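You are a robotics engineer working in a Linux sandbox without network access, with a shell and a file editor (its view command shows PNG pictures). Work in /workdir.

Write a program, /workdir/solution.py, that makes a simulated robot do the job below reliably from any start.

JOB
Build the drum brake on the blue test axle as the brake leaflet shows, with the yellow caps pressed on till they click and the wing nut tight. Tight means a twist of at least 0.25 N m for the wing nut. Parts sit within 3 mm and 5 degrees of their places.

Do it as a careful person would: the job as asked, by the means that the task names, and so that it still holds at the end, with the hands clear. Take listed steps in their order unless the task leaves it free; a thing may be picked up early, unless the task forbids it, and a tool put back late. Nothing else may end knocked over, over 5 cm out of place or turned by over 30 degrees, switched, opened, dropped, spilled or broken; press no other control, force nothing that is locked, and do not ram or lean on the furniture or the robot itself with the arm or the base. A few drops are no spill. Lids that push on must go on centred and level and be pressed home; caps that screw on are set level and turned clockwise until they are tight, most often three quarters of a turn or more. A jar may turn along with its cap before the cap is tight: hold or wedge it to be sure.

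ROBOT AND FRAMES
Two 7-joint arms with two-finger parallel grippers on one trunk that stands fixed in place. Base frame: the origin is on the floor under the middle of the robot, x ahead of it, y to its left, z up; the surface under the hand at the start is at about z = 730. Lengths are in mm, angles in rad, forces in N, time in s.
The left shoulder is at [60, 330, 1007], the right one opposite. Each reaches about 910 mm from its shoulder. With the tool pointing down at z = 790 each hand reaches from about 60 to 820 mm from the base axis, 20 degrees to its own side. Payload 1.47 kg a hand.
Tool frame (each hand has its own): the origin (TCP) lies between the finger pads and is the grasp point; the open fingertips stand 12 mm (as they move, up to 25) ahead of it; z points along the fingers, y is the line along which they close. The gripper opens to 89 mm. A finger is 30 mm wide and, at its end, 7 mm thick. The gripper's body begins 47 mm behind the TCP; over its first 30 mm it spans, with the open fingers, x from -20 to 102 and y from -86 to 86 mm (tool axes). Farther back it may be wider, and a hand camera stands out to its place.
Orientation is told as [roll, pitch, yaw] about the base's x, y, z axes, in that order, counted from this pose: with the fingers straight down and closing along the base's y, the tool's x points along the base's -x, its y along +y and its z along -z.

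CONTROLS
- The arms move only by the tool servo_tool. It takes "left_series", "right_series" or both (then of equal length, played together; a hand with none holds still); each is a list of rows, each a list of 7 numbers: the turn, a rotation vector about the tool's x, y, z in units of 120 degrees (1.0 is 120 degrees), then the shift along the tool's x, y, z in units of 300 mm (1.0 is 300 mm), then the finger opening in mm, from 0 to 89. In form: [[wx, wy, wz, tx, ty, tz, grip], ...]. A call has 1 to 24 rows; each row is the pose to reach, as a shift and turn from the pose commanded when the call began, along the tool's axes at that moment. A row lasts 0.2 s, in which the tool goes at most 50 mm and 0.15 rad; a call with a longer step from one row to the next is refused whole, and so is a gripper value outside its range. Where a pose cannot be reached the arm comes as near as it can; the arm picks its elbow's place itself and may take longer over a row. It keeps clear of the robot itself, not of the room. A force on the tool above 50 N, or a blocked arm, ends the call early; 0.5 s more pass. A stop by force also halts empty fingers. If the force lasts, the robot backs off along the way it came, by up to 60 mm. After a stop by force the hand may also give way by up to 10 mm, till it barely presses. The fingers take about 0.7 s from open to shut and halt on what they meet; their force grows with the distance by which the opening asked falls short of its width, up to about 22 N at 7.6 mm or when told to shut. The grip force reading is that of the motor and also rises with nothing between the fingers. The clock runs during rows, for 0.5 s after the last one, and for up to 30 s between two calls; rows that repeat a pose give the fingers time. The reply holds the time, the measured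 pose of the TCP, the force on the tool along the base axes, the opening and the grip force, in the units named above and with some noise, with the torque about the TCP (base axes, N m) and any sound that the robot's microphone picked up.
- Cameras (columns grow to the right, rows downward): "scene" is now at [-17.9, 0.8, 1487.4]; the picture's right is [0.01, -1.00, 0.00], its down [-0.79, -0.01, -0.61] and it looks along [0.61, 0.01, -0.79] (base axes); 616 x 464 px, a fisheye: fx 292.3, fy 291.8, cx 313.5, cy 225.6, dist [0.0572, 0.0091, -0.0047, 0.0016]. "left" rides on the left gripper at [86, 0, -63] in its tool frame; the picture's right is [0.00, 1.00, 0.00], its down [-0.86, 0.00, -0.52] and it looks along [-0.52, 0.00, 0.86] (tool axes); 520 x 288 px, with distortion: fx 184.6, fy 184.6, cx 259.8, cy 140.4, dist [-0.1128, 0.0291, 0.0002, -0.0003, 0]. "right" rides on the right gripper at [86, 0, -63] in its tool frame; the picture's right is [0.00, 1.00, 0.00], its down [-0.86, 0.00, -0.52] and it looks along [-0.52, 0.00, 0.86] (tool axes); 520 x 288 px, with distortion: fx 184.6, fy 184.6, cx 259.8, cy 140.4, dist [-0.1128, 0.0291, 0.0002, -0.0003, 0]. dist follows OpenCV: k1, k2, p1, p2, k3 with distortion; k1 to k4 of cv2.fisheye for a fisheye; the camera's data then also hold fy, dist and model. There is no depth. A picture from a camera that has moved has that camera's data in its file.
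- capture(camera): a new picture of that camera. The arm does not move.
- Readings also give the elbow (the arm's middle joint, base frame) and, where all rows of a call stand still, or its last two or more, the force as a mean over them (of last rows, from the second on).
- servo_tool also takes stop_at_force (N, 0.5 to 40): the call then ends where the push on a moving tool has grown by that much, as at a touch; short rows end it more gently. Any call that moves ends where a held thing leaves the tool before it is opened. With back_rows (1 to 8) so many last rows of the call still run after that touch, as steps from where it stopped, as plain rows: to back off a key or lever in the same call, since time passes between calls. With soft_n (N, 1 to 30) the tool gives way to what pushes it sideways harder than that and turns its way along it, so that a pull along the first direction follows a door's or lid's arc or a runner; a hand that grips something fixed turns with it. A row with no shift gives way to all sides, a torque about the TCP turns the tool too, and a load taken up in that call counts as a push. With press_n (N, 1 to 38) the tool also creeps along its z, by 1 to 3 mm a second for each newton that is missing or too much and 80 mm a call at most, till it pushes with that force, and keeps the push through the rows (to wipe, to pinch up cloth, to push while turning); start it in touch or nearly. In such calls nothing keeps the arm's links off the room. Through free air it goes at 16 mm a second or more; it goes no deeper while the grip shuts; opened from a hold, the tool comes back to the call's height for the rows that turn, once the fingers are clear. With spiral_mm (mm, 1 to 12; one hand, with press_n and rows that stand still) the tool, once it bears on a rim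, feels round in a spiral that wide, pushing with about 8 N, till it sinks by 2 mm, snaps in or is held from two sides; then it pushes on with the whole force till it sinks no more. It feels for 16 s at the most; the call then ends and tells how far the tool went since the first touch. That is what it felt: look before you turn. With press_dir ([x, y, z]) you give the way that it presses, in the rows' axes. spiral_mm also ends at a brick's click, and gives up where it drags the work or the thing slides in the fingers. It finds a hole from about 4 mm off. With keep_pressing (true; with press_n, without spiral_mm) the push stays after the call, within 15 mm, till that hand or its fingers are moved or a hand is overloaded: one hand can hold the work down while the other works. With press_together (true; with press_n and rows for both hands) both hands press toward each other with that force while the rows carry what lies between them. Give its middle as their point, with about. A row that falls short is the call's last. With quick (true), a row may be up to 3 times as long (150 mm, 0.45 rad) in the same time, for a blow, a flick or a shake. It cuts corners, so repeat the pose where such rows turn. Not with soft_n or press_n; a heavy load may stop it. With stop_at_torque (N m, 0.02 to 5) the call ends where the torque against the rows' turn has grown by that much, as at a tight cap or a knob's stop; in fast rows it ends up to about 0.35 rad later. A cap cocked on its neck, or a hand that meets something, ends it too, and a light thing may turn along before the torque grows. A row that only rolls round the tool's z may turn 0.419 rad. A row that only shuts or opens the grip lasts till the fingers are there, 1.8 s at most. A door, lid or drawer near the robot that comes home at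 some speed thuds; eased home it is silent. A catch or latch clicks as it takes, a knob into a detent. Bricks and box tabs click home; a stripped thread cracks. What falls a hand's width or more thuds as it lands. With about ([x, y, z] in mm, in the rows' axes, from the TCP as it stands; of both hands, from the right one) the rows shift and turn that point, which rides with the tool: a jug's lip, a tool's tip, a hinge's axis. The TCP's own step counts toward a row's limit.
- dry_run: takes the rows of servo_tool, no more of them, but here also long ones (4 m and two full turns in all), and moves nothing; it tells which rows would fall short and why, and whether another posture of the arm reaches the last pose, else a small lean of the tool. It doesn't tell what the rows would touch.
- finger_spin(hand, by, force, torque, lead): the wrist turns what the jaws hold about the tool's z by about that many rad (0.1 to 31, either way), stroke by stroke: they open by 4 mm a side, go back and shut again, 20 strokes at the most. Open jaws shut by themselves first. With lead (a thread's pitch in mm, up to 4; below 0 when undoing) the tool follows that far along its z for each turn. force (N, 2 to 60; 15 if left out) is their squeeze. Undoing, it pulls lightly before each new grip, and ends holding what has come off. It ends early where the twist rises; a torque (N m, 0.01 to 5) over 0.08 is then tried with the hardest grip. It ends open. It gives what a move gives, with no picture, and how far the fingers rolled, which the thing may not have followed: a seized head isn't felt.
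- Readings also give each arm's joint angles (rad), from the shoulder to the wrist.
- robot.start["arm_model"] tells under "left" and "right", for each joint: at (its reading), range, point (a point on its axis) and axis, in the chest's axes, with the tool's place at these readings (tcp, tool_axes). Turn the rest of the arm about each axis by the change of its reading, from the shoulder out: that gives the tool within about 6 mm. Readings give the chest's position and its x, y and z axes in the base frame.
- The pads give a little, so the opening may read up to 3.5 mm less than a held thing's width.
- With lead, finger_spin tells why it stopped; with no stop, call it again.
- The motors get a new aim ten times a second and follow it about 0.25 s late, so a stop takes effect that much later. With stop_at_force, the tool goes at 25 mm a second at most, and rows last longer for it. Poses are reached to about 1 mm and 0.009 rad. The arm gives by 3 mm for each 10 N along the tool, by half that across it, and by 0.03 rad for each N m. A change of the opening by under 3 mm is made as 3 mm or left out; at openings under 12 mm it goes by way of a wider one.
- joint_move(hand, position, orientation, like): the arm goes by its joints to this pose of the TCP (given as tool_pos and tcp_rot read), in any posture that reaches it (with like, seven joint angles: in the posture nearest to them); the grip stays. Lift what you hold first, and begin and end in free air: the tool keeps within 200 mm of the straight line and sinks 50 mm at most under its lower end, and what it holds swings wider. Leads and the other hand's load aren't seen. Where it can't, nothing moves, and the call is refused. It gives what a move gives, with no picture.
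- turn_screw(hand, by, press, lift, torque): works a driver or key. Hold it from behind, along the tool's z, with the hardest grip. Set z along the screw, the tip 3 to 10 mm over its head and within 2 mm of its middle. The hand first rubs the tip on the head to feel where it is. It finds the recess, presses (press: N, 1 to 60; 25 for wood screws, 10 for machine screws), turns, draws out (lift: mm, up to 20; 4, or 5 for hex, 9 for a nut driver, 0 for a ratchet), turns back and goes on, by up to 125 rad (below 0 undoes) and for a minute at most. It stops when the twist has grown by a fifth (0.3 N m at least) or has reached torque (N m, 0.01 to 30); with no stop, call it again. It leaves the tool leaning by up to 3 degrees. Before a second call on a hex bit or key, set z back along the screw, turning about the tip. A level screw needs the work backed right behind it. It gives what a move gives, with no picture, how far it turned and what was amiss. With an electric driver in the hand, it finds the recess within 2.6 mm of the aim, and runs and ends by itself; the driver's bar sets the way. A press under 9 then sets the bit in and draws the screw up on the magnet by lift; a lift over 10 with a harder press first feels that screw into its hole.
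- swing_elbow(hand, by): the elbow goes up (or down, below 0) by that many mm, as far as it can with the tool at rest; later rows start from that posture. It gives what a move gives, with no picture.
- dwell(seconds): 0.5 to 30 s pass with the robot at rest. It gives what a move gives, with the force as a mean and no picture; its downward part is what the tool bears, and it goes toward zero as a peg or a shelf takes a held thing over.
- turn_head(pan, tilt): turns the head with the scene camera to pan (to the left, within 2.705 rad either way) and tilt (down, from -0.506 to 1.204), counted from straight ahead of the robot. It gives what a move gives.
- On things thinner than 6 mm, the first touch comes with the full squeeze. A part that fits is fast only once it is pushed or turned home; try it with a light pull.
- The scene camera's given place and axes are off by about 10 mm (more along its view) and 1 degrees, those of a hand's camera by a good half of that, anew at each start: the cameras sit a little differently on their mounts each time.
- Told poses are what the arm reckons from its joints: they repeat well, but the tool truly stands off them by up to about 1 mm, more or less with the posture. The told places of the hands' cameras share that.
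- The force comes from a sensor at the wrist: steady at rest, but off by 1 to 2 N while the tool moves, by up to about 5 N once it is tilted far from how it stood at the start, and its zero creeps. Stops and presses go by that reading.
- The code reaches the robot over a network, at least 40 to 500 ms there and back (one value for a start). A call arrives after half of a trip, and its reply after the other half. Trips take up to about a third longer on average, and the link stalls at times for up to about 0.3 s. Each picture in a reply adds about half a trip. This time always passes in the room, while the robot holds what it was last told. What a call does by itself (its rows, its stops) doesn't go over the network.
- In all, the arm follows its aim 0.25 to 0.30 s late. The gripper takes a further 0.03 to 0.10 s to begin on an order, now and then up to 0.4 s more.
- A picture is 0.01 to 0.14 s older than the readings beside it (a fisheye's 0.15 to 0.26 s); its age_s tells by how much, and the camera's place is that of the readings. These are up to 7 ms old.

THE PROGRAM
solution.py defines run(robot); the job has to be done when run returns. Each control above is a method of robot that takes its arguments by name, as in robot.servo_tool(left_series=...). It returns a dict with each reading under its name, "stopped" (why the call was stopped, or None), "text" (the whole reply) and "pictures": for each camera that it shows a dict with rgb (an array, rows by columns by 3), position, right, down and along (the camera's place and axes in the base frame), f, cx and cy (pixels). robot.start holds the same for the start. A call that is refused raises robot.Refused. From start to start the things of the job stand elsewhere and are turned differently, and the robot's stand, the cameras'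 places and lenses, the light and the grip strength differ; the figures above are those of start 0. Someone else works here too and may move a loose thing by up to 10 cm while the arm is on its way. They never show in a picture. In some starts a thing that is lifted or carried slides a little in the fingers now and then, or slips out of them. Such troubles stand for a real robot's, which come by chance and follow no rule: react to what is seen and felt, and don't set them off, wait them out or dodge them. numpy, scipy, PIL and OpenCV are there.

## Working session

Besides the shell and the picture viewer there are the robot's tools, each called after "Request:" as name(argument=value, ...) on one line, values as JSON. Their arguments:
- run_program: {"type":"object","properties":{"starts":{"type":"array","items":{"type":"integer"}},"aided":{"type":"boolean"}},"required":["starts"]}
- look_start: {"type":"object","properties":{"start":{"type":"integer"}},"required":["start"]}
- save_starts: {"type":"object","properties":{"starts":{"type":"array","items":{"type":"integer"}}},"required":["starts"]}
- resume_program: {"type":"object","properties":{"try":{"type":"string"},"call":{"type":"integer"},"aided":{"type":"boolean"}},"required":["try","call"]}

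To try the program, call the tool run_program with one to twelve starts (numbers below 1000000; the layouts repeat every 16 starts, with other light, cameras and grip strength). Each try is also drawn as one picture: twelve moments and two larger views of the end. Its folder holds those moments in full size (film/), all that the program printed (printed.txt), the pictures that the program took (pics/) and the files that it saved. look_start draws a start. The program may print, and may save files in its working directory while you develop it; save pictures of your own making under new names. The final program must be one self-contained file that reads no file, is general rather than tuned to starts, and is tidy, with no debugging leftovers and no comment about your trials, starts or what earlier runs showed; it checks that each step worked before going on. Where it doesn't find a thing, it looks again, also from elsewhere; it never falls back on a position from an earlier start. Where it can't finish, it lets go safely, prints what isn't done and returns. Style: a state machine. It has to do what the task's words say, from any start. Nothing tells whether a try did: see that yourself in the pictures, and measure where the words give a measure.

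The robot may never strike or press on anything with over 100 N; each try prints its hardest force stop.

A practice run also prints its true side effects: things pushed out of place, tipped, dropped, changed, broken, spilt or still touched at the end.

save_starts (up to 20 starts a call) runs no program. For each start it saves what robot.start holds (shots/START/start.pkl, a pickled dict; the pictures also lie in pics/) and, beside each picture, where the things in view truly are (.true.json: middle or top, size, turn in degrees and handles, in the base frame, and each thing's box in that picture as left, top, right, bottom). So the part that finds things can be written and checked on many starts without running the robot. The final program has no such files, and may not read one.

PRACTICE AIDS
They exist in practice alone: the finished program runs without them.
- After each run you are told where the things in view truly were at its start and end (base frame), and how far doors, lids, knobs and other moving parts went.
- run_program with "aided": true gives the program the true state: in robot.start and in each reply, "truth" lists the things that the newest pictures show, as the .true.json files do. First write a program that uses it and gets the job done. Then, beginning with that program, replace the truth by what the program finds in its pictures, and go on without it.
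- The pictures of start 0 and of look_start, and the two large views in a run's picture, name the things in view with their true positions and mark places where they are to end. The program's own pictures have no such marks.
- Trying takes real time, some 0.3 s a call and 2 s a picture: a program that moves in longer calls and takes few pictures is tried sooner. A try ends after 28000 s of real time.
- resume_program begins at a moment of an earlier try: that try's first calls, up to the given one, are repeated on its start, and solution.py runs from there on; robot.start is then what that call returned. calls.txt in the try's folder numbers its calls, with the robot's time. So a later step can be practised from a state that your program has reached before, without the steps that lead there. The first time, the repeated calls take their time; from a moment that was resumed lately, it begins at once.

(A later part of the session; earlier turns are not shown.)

```bash
cd /workdir/dev && ls -la && wc -l p*.py x_dev.py && cat mk.sh && cat x_dev.py && cat tr.sh
```

```text
total 1844
drwxr-xr-x 2 agent agent    4096 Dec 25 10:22 .
drwxr-xr-x 9 agent agent    4096 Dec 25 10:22 ..
-rw-r--r-- 1 agent agent     361 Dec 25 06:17 P0.json
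-rw-r--r-- 1 agent agent     914 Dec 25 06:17 P1.json
-rw-r--r-- 1 agent agent    1803 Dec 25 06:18 P2.json
-rw-r--r-- 1 agent agent    1908 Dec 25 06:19 P3.json
-rw-r--r-- 1 agent agent    2867 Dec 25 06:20 P4.json
-rw-r--r-- 1 agent agent    5605 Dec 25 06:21 P5.json
-rw-r--r-- 1 agent agent    4502 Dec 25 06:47 arm0.py
-rw-r--r-- 1 agent agent    2073 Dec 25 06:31 base.py
-rw-r--r-- 1 agent agent    1713 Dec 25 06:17 c1.py
-rw-r--r-- 1 agent agent    1355 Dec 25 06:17 c2.py
-rw-r--r-- 1 agent agent    1510 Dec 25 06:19 c3.py
-rw-r--r-- 1 agent agent    1616 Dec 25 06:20 c4.py
-rw-r--r-- 1 agent agent    2985 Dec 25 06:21 c5.py
-rw-r--r-- 1 agent agent     899 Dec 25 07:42 cache_020_start128.pkl
-rw-r--r-- 1 agent agent     899 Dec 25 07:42 cache_020_start129.pkl
-rw-r--r-- 1 agent agent     899 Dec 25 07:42 cache_020_start130.pkl
-rw-r--r-- 1 agent agent     899 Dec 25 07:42 cache_020_start131.pkl
-rw-r--r-- 1 agent agent     899 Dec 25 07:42 cache_020_start132.pkl
-rw-r--r-- 1 agent agent     899 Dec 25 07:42 cache_020_start133.pkl
-rw-r--r-- 1 agent agent     899 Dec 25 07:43 cache_020_start134.pkl
-rw-r--r-- 1 agent agent     899 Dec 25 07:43 cache_020_start135.pkl
-rw-r--r-- 1 agent agent    1075 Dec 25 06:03 cam.py
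-rw-r--r-- 1 agent agent     770 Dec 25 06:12 crop.py
-rw-r--r-- 1 agent agent    5551 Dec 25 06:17 devfit.py
-rw-r--r-- 1 agent agent    4392 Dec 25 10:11 dv.py
-rw-r--r-- 1 agent agent     252 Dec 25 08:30 e1.py
-rw-r--r-- 1 agent agent     103 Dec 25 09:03 e2.py
-rw-r--r-- 1 agent agent     227 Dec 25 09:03 ed.py
-rw-r--r-- 1 agent agent     668 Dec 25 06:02 ex1.py
-rw-r--r-- 1 agent agent    1893 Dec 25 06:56 ex10.py
-rw-r--r-- 1 agent agent     633 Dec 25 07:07 ex11.py
-rw-r--r-- 1 agent agent     701 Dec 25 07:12 ex12.py
-rw-r--r-- 1 agent agent     738 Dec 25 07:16 ex13.py
-rw-r--r-- 1 agent agent    1413 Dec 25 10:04 ex14.py
-rw-r--r-- 1 agent agent     685 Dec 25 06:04 ex2.py
-rw-r--r-- 1 agent agent    1172 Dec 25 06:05 ex3.py
-rw-r--r-- 1 agent agent    1638 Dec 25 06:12 ex4.py
-rw-r--r-- 1 agent agent    1091 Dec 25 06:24 ex5.py
-rw-r--r-- 1 agent agent    1207 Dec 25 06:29 ex6.py
-rw-r--r-- 1 agent agent    2362 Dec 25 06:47 ex7.py
-rw-r--r-- 1 agent agent     565 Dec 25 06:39 ex8.py
-rw-r--r-- 1 agent agent     812 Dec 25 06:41 ex9.py
-rw-r--r-- 1 agent agent     543 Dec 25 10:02 gm.py
-rw-r--r-- 1 agent agent     105 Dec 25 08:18 mk.sh
-rw-r--r-- 1 agent agent     572 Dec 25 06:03 mont.py
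-rw-r--r-- 1 agent agent   12980 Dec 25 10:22 p10_geom.py
-rw-r--r-- 1 agent agent    9307 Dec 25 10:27 p20_parts.py
-rw-r--r-- 1 agent agent   11816 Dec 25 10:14 p30_camera.py
-rw-r--r-- 1 agent agent    3453 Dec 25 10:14 p35_base.py
-rw-r--r-- 1 agent agent   18861 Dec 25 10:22 p40_find.py
-rw-r--r-- 1 agent agent   13426 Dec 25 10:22 p50_hand.py
-rw-r--r-- 1 agent agent    9564 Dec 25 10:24 p60_plan.py
-rw-r--r-- 1 agent agent   35236 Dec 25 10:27 p70_job.py
-rw-r--r-- 1 agent agent     796 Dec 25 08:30 res.py
-rw-r--r-- 1 agent agent     685 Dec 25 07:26 t1.py
-rw-r--r-- 1 agent agent    1965 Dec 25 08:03 t10.py
-rw-r--r-- 1 agent agent     429 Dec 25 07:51 t11.py
-rw-r--r-- 1 agent agent    1717 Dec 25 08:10 t12.py
-rw-r--r-- 1 agent agent     711 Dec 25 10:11 t13.py
-rw-r--r-- 1 agent agent    1509 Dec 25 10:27 t14.py
-rw-r--r-- 1 agent agent    1628 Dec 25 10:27 t15.py
-rw-r--r-- 1 agent agent    1182 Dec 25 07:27 t2.py
-rw-r--r-- 1 agent agent     542 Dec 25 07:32 t3.py
-rw-r--r-- 1 agent agent     448 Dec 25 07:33 t4.py
-rw-r--r-- 1 agent agent    1218 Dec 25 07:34 t5.py
-rw-r--r-- 1 agent agent     642 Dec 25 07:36 t6.py
-rw-r--r-- 1 agent agent     693 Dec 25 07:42 t7.py
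-rw-r--r-- 1 agent agent    1652 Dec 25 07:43 t8.py
-rw-r--r-- 1 agent agent    1045 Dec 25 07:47 t9.py
-rw-r--r-- 1 agent agent 1222255 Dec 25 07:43 tones.pkl
-rw-r--r-- 1 agent agent     292 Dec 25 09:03 tr.sh
-rw-r--r-- 1 agent agent    6118 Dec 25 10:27 x_dev.py
-rw-r--r-- 1 agent agent  231837 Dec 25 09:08 x_resume.py
-rw-r--r-- 1 agent agent    1754 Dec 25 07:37 x_survey.py
   318 p10_geom.py
   161 p20_parts.py
   250 p30_camera.py
    64 p35_base.py
   310 p40_find.py
   281 p50_hand.py
   174 p60_plan.py
   706 p70_job.py
    90 x_dev.py
  2354 total
cd /workdir/dev; cat p[0-9][0-9]_*.py x_dev.py $1 > ../solution.py; python3 -m py_compile ../solution.py


# ---- development hooks (not part of the final program)
import resource as _rs, fcntl as _fc, os as _os, pickle as _pk, time as _tm, traceback as _tb
np.set_printoptions(precision=2, suppress=True, linewidth=200)
_LOG = open('trace.txt', 'w'); _N = [0, 0.0]; _PICS = []; _T0 = _tm.process_time(); _R0 = _tm.time()
_print = print
def _w(*a): _print(*a, file=_LOG, flush=True)
def _d(T): return 'None' if T is None else '%s%s' % (T[:3, 3].round(1), np.degrees(Rotation.from_matrix(T[:3, :3]).as_euler('xyz')).round(1))
def print(*a):
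    _w('   PRINT', *a)
    if not str(a[0]).startswith('check') and 'fitted' not in str(a[0]): _print(*a)
class _Rob:
    def __init__(s, r): s.r = r; s.Refused = r.Refused; s.start = r.start
    def __getattr__(s, n):
        def f(**k):
            out = getattr(s.r, n)(**k); _N[0] += 1; _N[1] = out.get('t', _N[1])
            if n == 'dry_run' and 'short' in out['text']: _w('     dry:', out['text'][:230])
            if n == 'servo_tool' and (out['stopped'] or out.get('heard') or _N[2:] and _N[2]):
                side = 'left' if 'left_series' in k else 'right'; h = _JOB.hands[side == 'right']
                _w('     #%d' % _N[0], {a: b for a, b in k.items() if 'series' not in a and a != 'press_dir'}, len(k[side + '_series']), apply(inv(_JOB.axle), out[side + '_tool_pos']).round(1), 'F', (np.array(out[side + '_wrist_force']) - h.idle[0]).round(1), 'M', (np.array(out[side + '_ft_torque']) - h.idle[1]).round(3) * 1000, 'w', out[side + '_gripper_width'], (out['stopped'] or '')[:40], out.get('heard') or '', (out['stopped'] or '')[28:150] if 'spiral_mm' in k else '')
            return out
        return f
_look = Hand.look
def _lk(s):
    p = _look(s); p.number = _N[0]; _PICS.append((_N[0], s.side, s.width)); _w('     pic', _N[0], s.side); return p
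Hand.look = _lk
_near = Finder.near
def _nr(s, kind, T):
    f = _near(s, kind, T); _w('     near', kind.name, 'score %.0f match %.2f moved %.1f' % (f.score, f.match, kind.apart(f.T, T)), _d(f.T)); return f
Finder.near = _nr
_expl = Finder.explain
def _ex(s, cloud, kinds):
    fs = _expl(s, cloud, kinds)
    if fs: _w('     cloud', len(cloud), cloud.mean(0).round(), '; '.join('%s %.0f %.2f' % (f.kind.name, f.score, f.match) for f in fs[:3]), _d(fs[0].T))
    return fs
Finder.explain = _ex
_rec = Job.recognise
def _rc(s, pictures, *a):
    if len(pictures) < 12: return _rec(s, pictures, *a)
    while True:
        for k in range(2):
            with open('/tmp/survey%d.lock' % k, 'w') as f:
                try: _fc.flock(f, _fc.LOCK_EX | _fc.LOCK_NB)
                except OSError: continue
                out = _rec(s, pictures, *a)
                for p in pictures: p.__dict__.pop('tones', 0), p.__dict__.pop('contrasts', 0)
                __import__('ctypes').CDLL(None).malloc_trim(0)
                return out
        __import__('select').select([], [], [], 2)
Job.recognise = _rc
_STATES = []; _RESUME = _EXTRA = _SKEW = None
def _snapshot(j, name):
    return dict(state=name, call=_N[0], axle=j.axle, board=j.board, parts=[(p.name, p.T, p in j.done, p.fast) for p in j.parts], steps=13 - len(j.done), done=[j.parts.index(p) for p in j.done], more=(list(j.hints), j.clearing, j.shaken),
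                part=j.parts.index(j.part) if j.part else None, hand=j.hand.side if j.hand else None, 
                hands=[(h.mount, h.wood) for h in j.hands])
def _hook(name):
    f = getattr(Job, name)
    def g(s):
        _STATES.append(_snapshot(s, name)); _N[2:] = [name in ('insert', 'fasten', 'set_down', 'press', 'close_shoes')]
        _w('%s #%d t%.0f cpu%.0f' % (name.upper(), _N[0], _N[1], _tm.process_time() - _T0), s.part.name if s.part and name != 'choose' else '', s.hand.joints[:3] if s.hand and name in ('pick', 'recover') else '')
        if name in ('choose', 'give_up'): _pk.dump(dict(states=_STATES, pics=_PICS, ground=s.ground and s.ground.__dict__), open('states.pkl', 'wb'))
        out = f(s)
        if name == 'decide' and s.plan:
            p = s.plan; _w('     plan', p.hand.side, 'cost %.2f' % p.cost, 'w', p.grasp.width, 'open', p.opening, p.release, 'fall %.1f' % p.fall, 'tool', _d(p.grasp.tool @ pose(R=DOWN)), 'goal', _d(p.goal))
        if name == 'measure_seat' and _SKEW: s.seat = _SKEW(s)
        if name == 'measure_seat' and s.step.carrier == 'shoes': _w('     posts', [apply(inv(s.axle) @ s.fitted(n).T, (34 * k, s.step.seat[1], 0))[:2] for n, k in SHOES.items()])
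        if name == 'measure_seat': _w('     axle', _d(s.axle), 'seat', _d(inv(s.axle) @ s.seat))
        if name == 'pick' and s.hand.load: _w('     held w', s.hand.width, 'grasp err', untwist(s.hand.grasp @ s.plan.grasp.tool).round(2))
        return out
    g.__name__ = name; setattr(Job, name, g)
for _n in 'find_base survey choose search inspect decide measure_seat close_shoes audit take_back make_room extract pick set_down insert press fasten check lose recover give_up finish'.split():
    _hook(_n)
def run(robot):
    global _JOB
    _JOB = j = Job(_Rob(robot))
    if _RESUME:
        c = _RESUME['snap']; _N[0] = _RESUME['call']; j.axle, j.board = c['axle'], c['board']; j.hints, j.clearing, j.shaken = c.get('more', ([], False, False))
        for p, v in zip(j.parts, c['parts']): p.T, p.fast = v[1], len(v) > 3 and v[3]
        j.done = [j.parts[k] for k in c.get('done', [k for k, v in enumerate(c['parts']) if v[2]])]; j.part = None if c['part'] is None else j.parts[c['part']]
        j.hand = c['hand'] and j.hands[c['hand'] == 'right']
        for h, v in zip(j.hands, c['hands']):
            h.mount, h.wood = v[:2]
        j.ground = Ground.__new__(Ground); j.ground.__dict__.update(_RESUME['ground'])
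        j.find_base = (lambda: _EXTRA(j)) if _EXTRA else getattr(j, c['state'])
    try: j.run()
    except Exception: _w(_tb.format_exc()); _print(_tb.format_exc()[-900:])
    g = j.ground
    _pk.dump(dict(states=_STATES, pics=_PICS, ground=g and g.__dict__), open('states.pkl', 'wb'))
    _print('left', 13 - len(j.done), 'rss', _rs.getrusage(0).ru_maxrss // 1024, 'cpu %.0f' % (_tm.process_time() - _T0), 'real %.0f' % (_tm.time() - _R0), _tm.strftime('%H:%M'))
# tr.sh RUN [from-pattern]: compact trace
f=$(ls -d /workdir/runs/$1* | head -1)/trace.txt
grep -v "^     pic\|^CHOOSE\|^DECIDE\|^MEASURE\|^     axle" $f | sed 's/stopped in row/STOP/; s/(left hand): //; s/(right hand): //; s/stop_at_//; s/  */ /g; s/\[ /[/g; s/PRINT //' | cut -c1-${W:-170}
```

```bash
cd /workdir/dev && cat p70_job.py
```

```text
# ---------------------------------------------------------------------------
# The job, as a state machine: each state is a method that returns the next.
# ---------------------------------------------------------------------------

class Part:
    def __init__(self, name):
        self.kind, self.shape = KINDS[name], SHAPES[name]
        self.name, self.T, self.fast = name, None, False

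    @property
    def middle(self):
        return apply(self.T, self.shape.middle)


def swung(T, side, angle):
    """A shoe's pose after it has swung outward round its anchor pin."""
    return T @ pose(anchor(side)) @ pose(R=rz(side * angle)) @ pose(-anchor(side))


SHOES = {'leading shoe': 1, 'trailing shoe': -1}
PROBES = [np.zeros(3)] + [rz(2 * PI * k / n + r) @ [r, 0, 0] for r, n in ((0.7, 5), (1.4, 9), (2.1, 12)) for k in range(n)]


class Job:
    def __init__(self, robot):
        self.robot = robot
        self.hands = [Hand(robot, 'left'), Hand(robot, 'right')]
        self.hand = None
        self.parts = [Part(step.name) for step in STEPS]
        self.done, self.undone = [], 0
        self.axle = self.board = self.ground = None
        self.part = self.plan = self.seat = self.origin = None
        self.tries, self.failed = Counter(), []
        self.hints, self.stuck, self.crowding = [], set(), set()
        self.clearing = self.shaken = False

    def run(self):
        state = self.find_base
        while state:
            try:
                state = state()
            except Dropped:
                state = self.lose
            except (Snag, self.robot.Refused) as snag:
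                print(f'{state.__name__}: {snag}')
                state = self.recover if state not in (self.give_up, self.finish) else None

    def again(self, what, most):
        """Counts a try at something in this step; tells whether it is still allowed."""
        self.tries[what] += 1
        return self.tries[what] <= most

    # What is known of the room.

    @property
    def step(self):
        return STEPS[len(self.done)]

    def fitted(self, name):
        return next((part for part in self.done if part.name == name), None)

    def loose(self):
        return [part for part in self.parts if part not in self.done and part.T is not None]

    def missing(self):
        return [part for part in self.parts if part.T is None]

    def from_axle(self, point):
        return float(np.linalg.norm(point[:2] - self.axle[:2, 3]))

    def things(self, *without):
        known = [(SHAPES['base'], self.axle), (SHAPES['board'], self.board)]
        known += [(part.shape, part.T) for part in self.parts if part not in without]
        return [(shape, T) for shape, T in known if T is not None]

    def obstacles(self, *without):
        points = [apply(T, shape.points) for shape, T in self.things(*without)]
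        return np.vstack(points + [self.ground.clutter if self.ground else np.zeros((0, 3))])

    def measure_axle(self, views):
        T = fit(SHAPES['base'], self.axle, views, [1.5, 1.5, 0.5, 1e-4, 1e-4, 0.004], self.things()[1:])
        for part in self.done:
            part.T = T @ inv(self.axle) @ part.T
        self.axle = T

    def seat_of(self, step):
        if step.carrier == 'axle':
            return self.axle @ pose(step.seat)
        if step.carrier == 'plate':
            return self.fitted('plate').T @ pose(np.subtract(step.seat, STEPS[0].seat))
        ends = [apply(self.fitted(name).T, (34 * side, step.seat[1], 15)) for name, side in SHOES.items()]
        return pose(np.mean(ends, 0), rz(heading(ends[0] - ends[1])))

    def is_seated(self, part, step, skew_limit=rad(6)):
        """Whether a part lies where a step wants it, as nearly as pictures can tell."""
        if part.name != step.name or part.name in ('cap', 'nut') and not part.fast:
            return False
        seat = self.seat_of(step)
        if part.name == 'nut':
            seat = pose(seat[:3, 3], rz(heading(part.T[:, 0])))
        height = np.clip((apply(seat, part.shape.middle) - part.middle)[2], -1.5, 1.5)
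        skew = min(np.linalg.norm(turn_vector((seat[:3, :3] @ twin).T @ part.T[:3, :3])) for twin in part.kind.twins)
        limit = 5.2 if part.name in SHOES else 4.5 if part.fast else 3.2
        return part.kind.apart(shifted(part.T, height * UP), seat) < limit and (part.name != 'cam' or skew < skew_limit)

    def under_plate(self, points):
        """Which points lie within the outline of the fitted plate, with a little to spare."""
        xy = apply(inv(self.axle), points)[:, :2]
        return (np.linalg.norm(xy, axis=1) < 72) | (np.linalg.norm(xy - TORQUE_PIN[:2], axis=1) < 16)

    def in_the_way(self, part):
        """Whether a loose part lies on the brake, or where the plate is to go, without being due there."""
        points = apply(part.T, part.shape.points)
        if self.done:
            points = points[points[:, 2] > TABLE + 34]
        return self.under_plate(points).any() and (self.clearing or part.name != self.step.name) or part in self.crowding

    def free_spots(self, part, near):
        """A few places on the table with room for a part and the fingers, each with a cost."""
        ground, taken = self.ground, np.zeros(self.ground.clear.shape, bool)
        cells = np.rint((self.obstacles(part)[:, :2] - ground.low) / ground.CELL).astype(int)
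        taken[tuple(np.clip(cells, 0, np.array(taken.shape) - 1).T)] = True
        room = np.minimum(ndimage.distance_transform_edt(~taken) * ground.CELL, ground.clear - 25) - part.shape.radius
        to_axle = np.linalg.norm(ground.xy - self.axle[:2, 3], axis=2)
        reach = np.min([np.linalg.norm(ground.xy - hand.shoulder[:2], axis=2) for hand in self.hands], 0)
        costs = (0.003 * (to_axle + np.linalg.norm(ground.xy - near[:2], axis=2)) + 0.05 * np.maximum(0, 38 - room)
                 + 0.02 * np.maximum(0, reach - 620) + 0.02 * np.maximum(0, 290 - ground.xy[..., 0]))
        costs[(room < 8) | (to_axle < 100 + part.shape.radius)] = np.inf
        spots = []
        while len(spots) < 5 and np.isfinite(costs.min()):
            xy = ground.xy.reshape(-1, 2)[costs.argmin()]
            spots.append((costs.min(), np.r_[xy, TABLE]))
            costs[np.linalg.norm(ground.xy - xy, axis=2) < 90] = np.inf
        return spots

    # Looking.

    def park(self, hand):
        away = np.linalg.norm(hand.at[:3, 3] - hand.home[:3, 3]) > 20 and not hand.reach(hand.home, self.obstacles())
        if away:
            hand.move(hand.clear_of(shifted(hand.aim, UP * max(0, 1000 - hand.aim[2, 3])), self.obstacles(), 20))
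        if away or abs(hand.joints[2]) > 0.8:
            hand.relax()

    def use(self, hand):
        for other in self.hands:
            if other is not hand:
                self.park(other)
        self.hand = hand
        return hand

    def hand_near(self, point):
        return self.use(min(self.hands, key=lambda hand: max(480, np.linalg.norm(point[:2] - hand.shoulder[:2]))
                            - 40 * (hand is self.hand)))

    def look_round(self, target, distance, count=3, slant=0.42):
        """Pictures of a point from several sides."""
        hand, obstacles, pictures = self.hand_near(target), self.obstacles(), []
        hand.opening = WIDE
        if hand.twisted:
            self.park(hand)
        first = yaw_of(hand.aim[:3, :3]) + 0.5 * self.tries['look']
        sides = sorted((first + 2 * PI * k / count for k in range(count)),
                       key=lambda side: (side - heading(target - hand.shoulder)) % (2 * PI))
        for side in sides if hand.present_turn() < PI else sides[::-1]:
            stances = [(abs(off) + 1.5 * abs(lean - slant) + 0.5 * abs(STEEP + way * lean), side + off + PI * (way > 0), STEEP + way * lean)
                       for off in np.radians(np.arange(-90, 91, 15)) for lean in np.arange(0.1, 0.95, 0.16) for way in (-1, 1)]
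            pictures.append(hand.view(target, distance, obstacles, stances) or hand.view(target, distance + 50, obstacles, stances))
        return list(filter(None, pictures))

    def look_down(self, hand, targets):
        stances = [(abs(lean) * 5 + 0.7 * abs(math.sin(yaw)), yaw, STEEP + lean)
                   for yaw in np.radians(np.arange(0, 360, 15)) for lean in (-0.42, -0.21, 0, 0.21, 0.42, 0.63)]
        self.use(hand).opening = WIDE
        return list(filter(None, (hand.view(target, 250, self.obstacles(), stances) for target in targets)))

    def look_over_table(self, hand):
        shift = (0, 45, -45)[self.tries['survey'] % 3]
        grid = [(x, y) for x, row in ((-160, (70, 210, 340)), (0, (340, 210, 70)), (170, (70, 210, 340))) for y in row]
        grid.append((270, 330))
        return self.look_down(hand, [np.r_[self.axle[:2, 3] + [x - abs(shift) / 2, hand.sign * (y + shift) - 15], TABLE + 10]
                                     for x, y in grid])

    def recognise(self, pictures, low, high):
        """Checks the parts in a stretch of the table and finds missing ones; gives the places that want a closer look."""
        for part in self.loose():
            views = best_views(pictures, part.middle, 4)
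            if len(views) > 1 and (low < part.middle[:2]).all() and (part.middle[:2] < high).all():
                others = self.things(part)
                T = fit(part.shape, part.T, views, [2, 2, 1, 0.01, 0.01, 0.05], others)
                if edge_match(part.shape, T, views, others)[0] < 0.4:
                    part.T = None
        doubts = []
        for smallest in (60, 0, 0):
            missing = [part for part in self.missing() if part.shape.radius > smallest]
            if not missing:
                continue
            finder, finds, before = Finder(pictures, self.things(), self.ground), [], len(missing)
            for cloud, family in finder.clouds(low, high):
                finds += finder.explain(cloud, [kind for kind in KINDS.values() if kind.tone in family
                                                and any(part.kind is kind for part in missing)])[:1]
            for find in sorted(finds, key=lambda find: -find.score):
                part = next((part for part in missing if part.kind is find.kind), None)
                if part and find.convincing:
                    part.T = find.T
                    missing.remove(part)
            doubts = [apply(find.T, find.kind.shape.middle) for find in sorted(finds, key=lambda find: -find.match)
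                      if find.match > 0.25 and not any(part.T is find.T for part in self.parts)]
            if len(missing) == before and not smallest:
                break
        return doubts[:5]

    def search_axle(self):
        """Looks for missing parts among those on the axle, where their colour may not give them away."""
        middle = self.axle[:3, 3] + 50 * UP
        views = self.look_round(middle, 170, 4, 0.3)
        self.measure_axle(views)
        for part in self.missing():
            find = Finder(views, self.things(), self.ground).search(part.kind, middle - [80, 80, 50], middle + 80, part.kind.rests)
            print('check axle search', part.name, find and (find.score, find.match, find.T[:3, 3]))
            if find and find.convincing:
                part.T = find.T

    # The states.

    def find_base(self):
        if not self.again('base', 4):
            return self.give_up
        for hand in self.hands:
            self.park(hand)
        self.robot.turn_head(pan=(-0.35, 0, 0.35)[self.tries['base'] % 3], tilt=0.9)
        patches = blue_patches(Picture(self.robot.capture(camera='scene')['pictures']['scene']))
        if not patches:
            return self.find_base
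        self.axle = patches[0][0]
        return self.survey

    def survey(self):
        """Calibrates both cameras on the base, then maps the table and finds the parts."""
        pictures = []
        for hand in self.hands:
            self.use(hand)
            target, views = self.axle[:3, 3] + 35 * UP, []
            for wrist, pitch, distance in ((40, -15, 200), (90, 5, 170), (135, 30, 190), (180, 10, 165),
                                           (250, -10, 190), (310, 15, 170))[::hand.sign]:
                stances = [(abs(tip) / 10 + abs(off) / 15, heading(target - hand.shoulder) + rad(wrist + off), rad(pitch + tip))
                           for tip in range(-40, 41, 10) for off in range(-30, 31, 15)]
                views += filter(None, [hand.view(target, distance, self.obstacles(), stances)])
            axle = calibrate(hand, views, self.axle[:3, 3]) if views else None
            if axle is None:
                return self.find_base
            self.axle = axle
            views += self.look_over_table(hand)
            self.axle = fit(SHAPES['base'], axle, best_views(views, axle[:3, 3], 12), LEVEL * [3, 3, 1, 1, 1, 0.03],
                            reaches=(3, 2, 2, 1.5, 1.2, 1.2), calibrate=hand)
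            pictures += views
        self.ground = Ground(pictures, self.axle)
        self.board = find_board(self.ground, pictures, self.things())
        self.hints = self.recognise(pictures, self.axle[:2, 3] - [310, 500], self.axle[:2, 3] + [370, 450])
        self.tries.clear()
        return self.choose

    def choose(self):
        """Picks what to do next: clear the way, look for what is missing, or fit the part that is due."""
        if len(self.done) == len(STEPS):
            return self.finish
        if not self.again('choose', 40):
            return self.give_up
        strays = [part for part in self.loose() if self.in_the_way(part)]
        self.clearing &= bool(strays)
        if self.hints and self.missing() and not self.clearing:
            return self.search
        if self.shaken and not self.clearing:
            return self.audit
        if strays:
            self.part = max(set(strays) - self.stuck, key=lambda part: part.middle[2], default=None)
            return self.inspect if self.part else self.take_back
        if self.step.name == 'spring' and not self.fitted('spring') and not self.tries['shoes']:
            return self.close_shoes
        self.part = min((part for part in self.loose() if part.name == self.step.name),
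                        key=lambda part: self.from_axle(part.middle), default=None)
        return self.inspect if self.part else self.search

    def search(self):
        """Looks for missing parts at the likely places, then over the whole table, then under the drum."""
        self.tries['look'] += 1
        if self.hints:
            near = np.r_[self.hints[0][:2], TABLE + 20]
            self.hints = [hint for hint in self.hints if np.linalg.norm(hint[:2] - near[:2]) > 60]
            self.recognise(self.look_round(near, 225, 4, 0.3), near[:2] - 135, near[:2] + 135)
            if self.missing() and self.from_axle(near) < 140:
                self.search_axle()
            return self.choose
        if not self.again('survey', 3):
            return self.give_up
        if self.tries['survey'] == 2 and self.fitted('drum') and self.undo_to('drum'):
< truncated lines 299-407 >
...pe, plate.T, views, [0.2, 0.2, 0.02, 1e-4, 1e-4, 0.005], self.things(plate), (2, 1.5, 1.2))
        if step.carrier == 'shoes':
            for name in SHOES:
                self.measure_shoe(self.fitted(name), views)
        self.seat = self.seat_of(step)
        return self.pick

    def measure_shoe(self, shoe, views, most=7):
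        """Finds how far a fitted shoe stands swung out, up to so many degrees."""
        side, others = SHOES[shoe.name], self.things(shoe)
        home = self.fitted('plate').T @ pose(5 * UP)
        T = max((swung(home, side, angle) for angle in np.radians(np.arange(-1.5, most, 0.75))),
                key=lambda T: edge_match(shoe.shape, T, views, others)[0])
        shoe.T = fit(shoe.shape, T, views, [0.1, 0.1, 0.02, 1e-4, 1e-4, 0.01], others, (1.5, 1.2, 1.2), T @ pose(anchor(side)))

    def close_shoes(self):
        """Pinches the toes of the shoes against the cam, so that their posts stand as far apart as a spring's eyes."""
        plate = self.fitted('plate')
        tools = [plate.T @ pose([0, -54, 14 + fingertip(76)], rz(yaw) @ DOWN) for yaw in (PI / 2, -PI / 2)]
        hand, tool = max(((hand, tool) for hand in self.hands for tool in tools),
                         key=lambda choice: min(40, choice[0].slack(choice[1])) + 10 * (choice[0] is self.hand))
        self.use(hand).opening = WIDE
        hand.go(hand.clear_of(tool, self.obstacles(), 15), self.obstacles())
        hand.settle(hand.aim)
        self.tries['shoes'] += 1
        if hand.lower(tool[2, 3], 4.5, 6):
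            raise Snag('the fingers met something')
        hand.set_fingers(73)
        print('check pinch', hand.width, hand.push)
        hand.set_fingers(WIDE)
        hand.move(hand.clear_of(hand.aim, self.obstacles(), 15), 20.0)
        return self.choose

    def pick(self):
        hand, part, plan = self.use(self.plan.hand), self.part, self.plan
        hand.opening = WIDE
        views = hand.sight(part.T @ plan.grasp.tool, part.middle, 125 + 0.6 * part.shape.radius, self.obstacles())
        others, give = self.things(part), 1e-4 if abs(part.T[2, 2]) > 0.9999 else 0.03
        T = fit(part.shape, grounded(part.shape, part.T, others), views, [2, 2, 0.15, give, give, 0.04], others,
                (4, 3, 2, 1.5, 1.2, 1.2))
        if edge_match(part.shape, T, views, others)[0] < 0.4 or part.kind.apart(T, part.T) > 6:
            return self.choose
        part.T = self.origin = T
        tool, hand.opening = T @ plan.grasp.tool, plan.opening
        hand.go(hand.clear_of(tool, self.obstacles(), 15), self.obstacles())
        hand.settle(hand.aim, within=1.5)
        if hand.lower(tool[2, 3] + 6, 4.5, 6):
            raise Snag('the fingers met something')
        hand.settle(shifted(tool, 6 * UP))
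        skim = rise(tool, finger_boxes(plan.opening), self.obstacles(part)) > -2 and part.name in ('link', 'washer')
        if hand.lower(tool[2, 3] - 1.5 * skim, 1.5, 4) and hand.at[2, 3] > tool[2, 3] + 1.2:
            raise Snag('the fingers met something')
        grasp = inv(hand.at) @ T
        hand.grip(plan.grasp.width)
        if not -3.8 < hand.width - plan.grasp.width < 2.5:
            raise Snag(f'the fingers stopped at {hand.width} mm')
        if part.name in ('cam', 'link', *SHOES):
            grasp = pose(apply(grasp, plan.grasp.centre), plan.grasp.tool[:3, :3].T) @ pose(-plan.grasp.centre)
        hand.load, hand.load_width = part, hand.width
        hand.grasp = shifted(grasp, [0, -apply(grasp, plan.grasp.centre)[1], 0])
        part.T, part.fast = None, False
        self.stuck.clear()
        self.crowding.discard(part)
        if part.name == 'nut' and self.from_axle(T[:3, 3]) < 3 and T[2, 3] < TABLE + AXLE_TOP - 4 and plan.goal is None:
            return self.fasten
        return self.extract

    def extract(self):
        """Gently lifts a part off the brake, or draws it out from under the plate."""
        hand, part = self.hand, self.hand.load
        points = apply(self.origin, part.shape.points)
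        if self.under_plate(points).any():
            out = unit((points.mean(0) - self.axle[:3, 3]) * [1, 1, 0])
            low = points[points[:, 2] < TABLE + 29] if self.done else points[:0]
            way = next(way for way in range(0, 400, 4) if not self.under_plate(low + way * out).any())
            if way:
                hand.move_by(2 * UP)
                hand.move_by(way * out + 2 * UP, 4.0, stop_at_force=12)
            if hand.move(hand.clear_of(hand.aim, self.obstacles(), 3), 4.0, stop_at_force=14):
                raise Snag('the part is caught')
            self.shaken |= points[:, 2].max() > TABLE + 34
        return self.insert if self.plan.goal is None else self.set_down

    def carry(self, T):
        """Brings the held part to above a pose; gives the tool's pose for it."""
        hand, obstacles = self.hand, self.obstacles()
        hand.go(hand.clear_of(T @ inv(hand.grasp), obstacles, 9), obstacles)
        self.review_grasp()
        return T @ inv(hand.grasp)

    def review_grasp(self):
        """Looks whether the held part has slid or turned in the fingers, and takes that into account."""
        hand = self.hand
        kind, views, others = hand.load.kind, [hand.look()], self.things()
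        held = hand.at @ hand.grasp
        frame = pose(apply(held, self.plan.grasp.centre), hand.at[:3, :3])
        spin = 0.1 if kind.name in ('plate', 'drum', *SHOES) else 0.01
        down = -hand.at[2, :3] * [1, 0, 1]
        moves = [np.r_[slide * down, 0, pitch, 0] for slide, pitch in ((0, 0), (4, 0), (8, 0), (0, 0.2), (0, -0.2))]
        moves += [np.r_[0, 0, 0, 0, 0, a] for a in (-0.3, -0.15, 0.15, 0.3) if kind.name in ('plate', 'drum')]
        spread = np.r_[0.3 + 2 * np.abs(down), 0.01, 0.1, spin]
        fits = [fit(kind.shape, start @ inv(frame) @ held, views, spread, others, (4, 3, 2, 1.5, 1.2, 1.2), start)
                for move in moves for start in [frame @ twist(move)]]
        matches = np.array([edge_match(kind.shape, T, views, others) for T in fits])
        best = (matches[:, 0] * matches[:, 1] / (matches[:, 1] + 20) + 0.08 * (np.arange(len(fits)) == 0)).argmax()
        change = untwist(inv(frame) @ fits[best] @ inv(held) @ frame)
        print('check held', kind.name, np.round(edge_match(kind.shape, held, views, others), 2), best, matches[:, 0], change.round(3))
        change[:3] = down * (change[:3] @ down)
        if np.linalg.norm(change[:3]) < 2.2 and abs(change[4]) * kind.shape.radius < 2.2 or matches[best].prod() < 40:
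            change[:5] = 0
        hand.grasp = inv(hand.at) @ frame @ twist(change) @ inv(frame) @ held

    def let_go(self, opening):
        hand, part = self.hand, self.hand.load
        part.T, hand.load = hand.at @ hand.grasp, None
        hand.set_fingers(opening)
        hand.move_by(-hand.aim[:3, 2] * (40 if lean(hand.aim) > 0.5 else 4), 4.0)
        hand.move(hand.clear_of(hand.aim, self.obstacles(), 15), 20.0)

    def put(self, goal, fall, opening):
        hand = self.hand
        tool = self.carry(goal)
        hand.settle(pose([*tool[:2, 3], hand.aim[2, 3]], tool[:3, :3]), within=1.5)
        if hand.lower(tool[2, 3] + fall + 4, 4.0, 5) or hand.lower(tool[2, 3] + fall - 2.5, 1.0, 3.5):
            hand.move_by(0.6 * UP)
        self.let_go(opening)

    def set_down(self):
        self.put(self.plan.goal, self.plan.fall, self.plan.release)
        return self.inspect if self.part.name == self.step.name and not self.clearing else self.choose

    def insert(self):
        hand, step, plan, part = self.hand, self.step, self.plan, self.part
        seat, side = self.seat @ plan.twin, SHOES.get(part.name)
        entry = self.carry(swung(seat, side, 0.025) if side else seat)
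        tool = seat @ inv(hand.grasp)
        if step.catches:
            self.thread(entry, step.catches[0])
        else:
            hand.settle(shifted(tool, (plan.fall + 4) * UP))
            hand.settle(shifted(tool, (plan.fall + 0.3) * UP), within=0.45)
        for catch in step.catches[1:]:
            self.slide(tool[2, 3] + catch + 2.5, 4.0)
            self.slide(tool[2, 3] + catch - 4, 1.0)
        if side:
            hand.move(hand.aim @ inv(entry) @ tool, 1.0, rest=1)
        if part.name == 'nut':
            return self.fasten
        if part.name == 'cap':
            return self.press
        if step.catches:
            self.slide(tool[2, 3] + plan.fall + 2.5, 4.0)
            if hand.lower(tool[2, 3] + (plan.fall if plan.fall > 0.5 else -1.5), 1.0, 5):
                hand.move_by(0.7 * UP)
        self.let_go(plan.release)
        part.T = seat
        return self.inspect

    def thread(self, tool, catch):
        """Gets the held part onto its pin, feeling round for it if it lands on top."""
        hand, top = self.hand, tool[2, 3] + catch
        if hand.aim[2, 3] > top + 20:
            hand.move(pose([*tool[:2, 3], hand.aim[2, 3]], tool[:3, :3]))
            if hand.lower(top + 4, 4.5, 6):
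                raise Snag('the part met something')
        for offset in PROBES if self.part.name in SHOES else PROBES[:3]:
            hand.settle(shifted(tool, offset + (catch + 2.5) * UP))
            if hand.lower(top - 4.5, 0.9, 3.5) and hand.at[2, 3] > top - 2 and self.part.name not in SHOES:
                hand.bear_down(8, 3, spiral_mm=4)
            if hand.at[2, 3] < top - 2:
                return
            hand.move_by(3 * UP)
        raise Snag('the part does not go on')

    def slide(self, z, step):
        """Lowers the part along its pin, giving way to what pushes it sideways."""
        hand = self.hand
        for _ in range(4):
            if not hand.lower(z, step, 7) or hand.at[2, 3] < z + 0.7:
                return
            hand.move_by(2 * UP + np.clip(0.2 * hand.push * [1, 1, 0], -0.8, 0.8))
        raise Snag('the part sticks')

    def press(self):
        """Presses the cap on till it clicks, or holds against a light pull."""
        hand, part = self.hand, self.part
        hand.heard, centred = '', hand.at
        for force in (16, 22, 28):
            hand.bear_down(force, 12)
            if hand.heard:
                break
        hand.move(pose([*centred[:2, 3], hand.at[2, 3] + 1.5], centred[:3, :3]), rest=1)
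        part.fast = bool(hand.heard) or hand.move_by(5 * UP, 0.7, stop_at_force=3)
        self.let_go(self.plan.release)
        part.T, part.fast = self.seat, part.fast or bool(hand.heard)
        return self.inspect

    def fasten(self):
        """Runs the wing nut down in half turns till it is tight."""
        hand, part = self.hand, self.part
        start, lowest = hand.at, (self.seat @ self.plan.twin @ inv(hand.grasp))[2, 3]
        part.T, hand.load = start @ hand.grasp, None

        def at(angle, turned):
            return shifted(start @ pose(R=rz(angle)), UP * max(lowest - start[2, 3], -PITCH * turned / (2 * PI)))

        def advance(to, step, **options):
            way = np.linspace(0, to - angle, math.ceil((to - angle) / step) + 1)[1:]
            stopped = hand.play([at(angle + a, turned + a) for a in way] + [at(to, turned + to - angle)], **options)
            moved = wrap(heading((inv(at(angle, turned)) @ hand.aim)[:, 0]) - PI / 2) + PI / 2
            return stopped, angle + moved, turned + moved

        angle = turned = 0.0
        while not part.fast and turned < 2 * PI * (THREAD / PITCH + 4):
            if angle > PI - 0.05:
                hand.set_fingers(60)
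                hand.play([at(angle - PI * k / 9, turned) for k in range(1, 10)])
                angle -= PI
                hand.settle(at(angle, turned))
                hand.grip(23)
                if not 18 < hand.width < 30:
                    raise Snag('the nut is not between the fingers')
            stiff, angle, turned = advance(PI, rad(15), stop_at_torque=0.13)
            for _ in range(13 * stiff):
                before = hand.wrench[2]
                _, angle, turned = advance(angle + rad(5), rad(2.6))
                part.fast = min(before + 0.15, hand.wrench[2]) > 0.45
                if part.fast:
                    print(f'wing nut tightened to {hand.wrench[2]:.2f} N m')
                    break
        part.T = hand.at @ hand.grasp
        hand.set_fingers(60)
        hand.move(hand.clear_of(hand.aim, self.obstacles(), 20), 20.0)
        return self.inspect

    def check(self):
        """Books a part that was seen to sit in its place, and goes on to the next step."""
        part = self.part
        print(f'check {part.name}', untwist(inv(self.seat_of(self.step)) @ part.T).round(2))
        part.T = self.seat_of(self.step)
        self.done.append(part)
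        print(f'{part.name} fitted')
        self.tries.clear()
        self.failed.clear()
        for hand in self.hands:
            hand.refused.clear()
        return self.choose

    def lose(self):
        hand = self.hand
        print(f'the {hand.load.name} slipped out')
        self.hints.insert(0, hand.at[:3, 3])
        self.shaken |= self.from_axle(hand.at[:3, 3]) < 160
        hand.load = None
        hand.move_by(UP * max(10, TABLE + 150 - hand.aim[2, 3]), 20.0)
        return self.search

    def recover(self):
        """Backs off after a snag, and puts down what the hand holds."""
        hand = self.hand
        if not self.again('snag', 12) or self.ground is None:
            return self.give_up
        self.failed += filter(None, [self.plan])
        self.shaken |= self.from_axle(hand.at[:3, 3]) < 100 and hand.at[2, 3] < TABLE + 130
        if hand.load:
            hand.move(hand.clear_of(hand.aim, self.obstacles(), 9), 8.0)
            self.put(self.resting_place(), 0, self.plan.opening)
        else:
            hand.set_fingers(min(WIDE, max(hand.opening, hand.width + 8)))
            hand.move(hand.clear_of(shifted(hand.aim, 10 * UP), self.obstacles(), 15), 15.0)
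        self.park(hand)
        return self.choose

    def resting_place(self):
        """Where to put the held part down, lying the way it lay before."""
        hand, part = self.hand, self.hand.load
        boxes, obstacles = grown(hand.boxes(), 4), self.obstacles()
        for _, spot in self.free_spots(part, hand.at[:3, 3]):
            for yaw in (0, 0.8, -0.8, 1.6, -1.6, PI):
                R = rz(yaw) @ self.origin[:3, :3]
                goal = pose(spot + part.kind.depth(R) * UP - R @ part.shape.middle, R)
                tool = goal @ inv(hand.grasp)
                if hand.slack(tool) > 10 and rise(tool, boxes, obstacles, TABLE - 99) <= 0:
                    return goal
        return self.origin

    def give_up(self):
        print('not done:', ', '.join(step.name for step in STEPS[len(self.done):]))
        if self.hand and self.hand.load:
            self.hand.lower(TABLE + 20, 4.0, 4)
            self.let_go(self.plan.opening)
        return self.finish

    def finish(self):
        for hand in self.hands:
            self.park(hand)


def run(robot):
    Job(robot).run()
```

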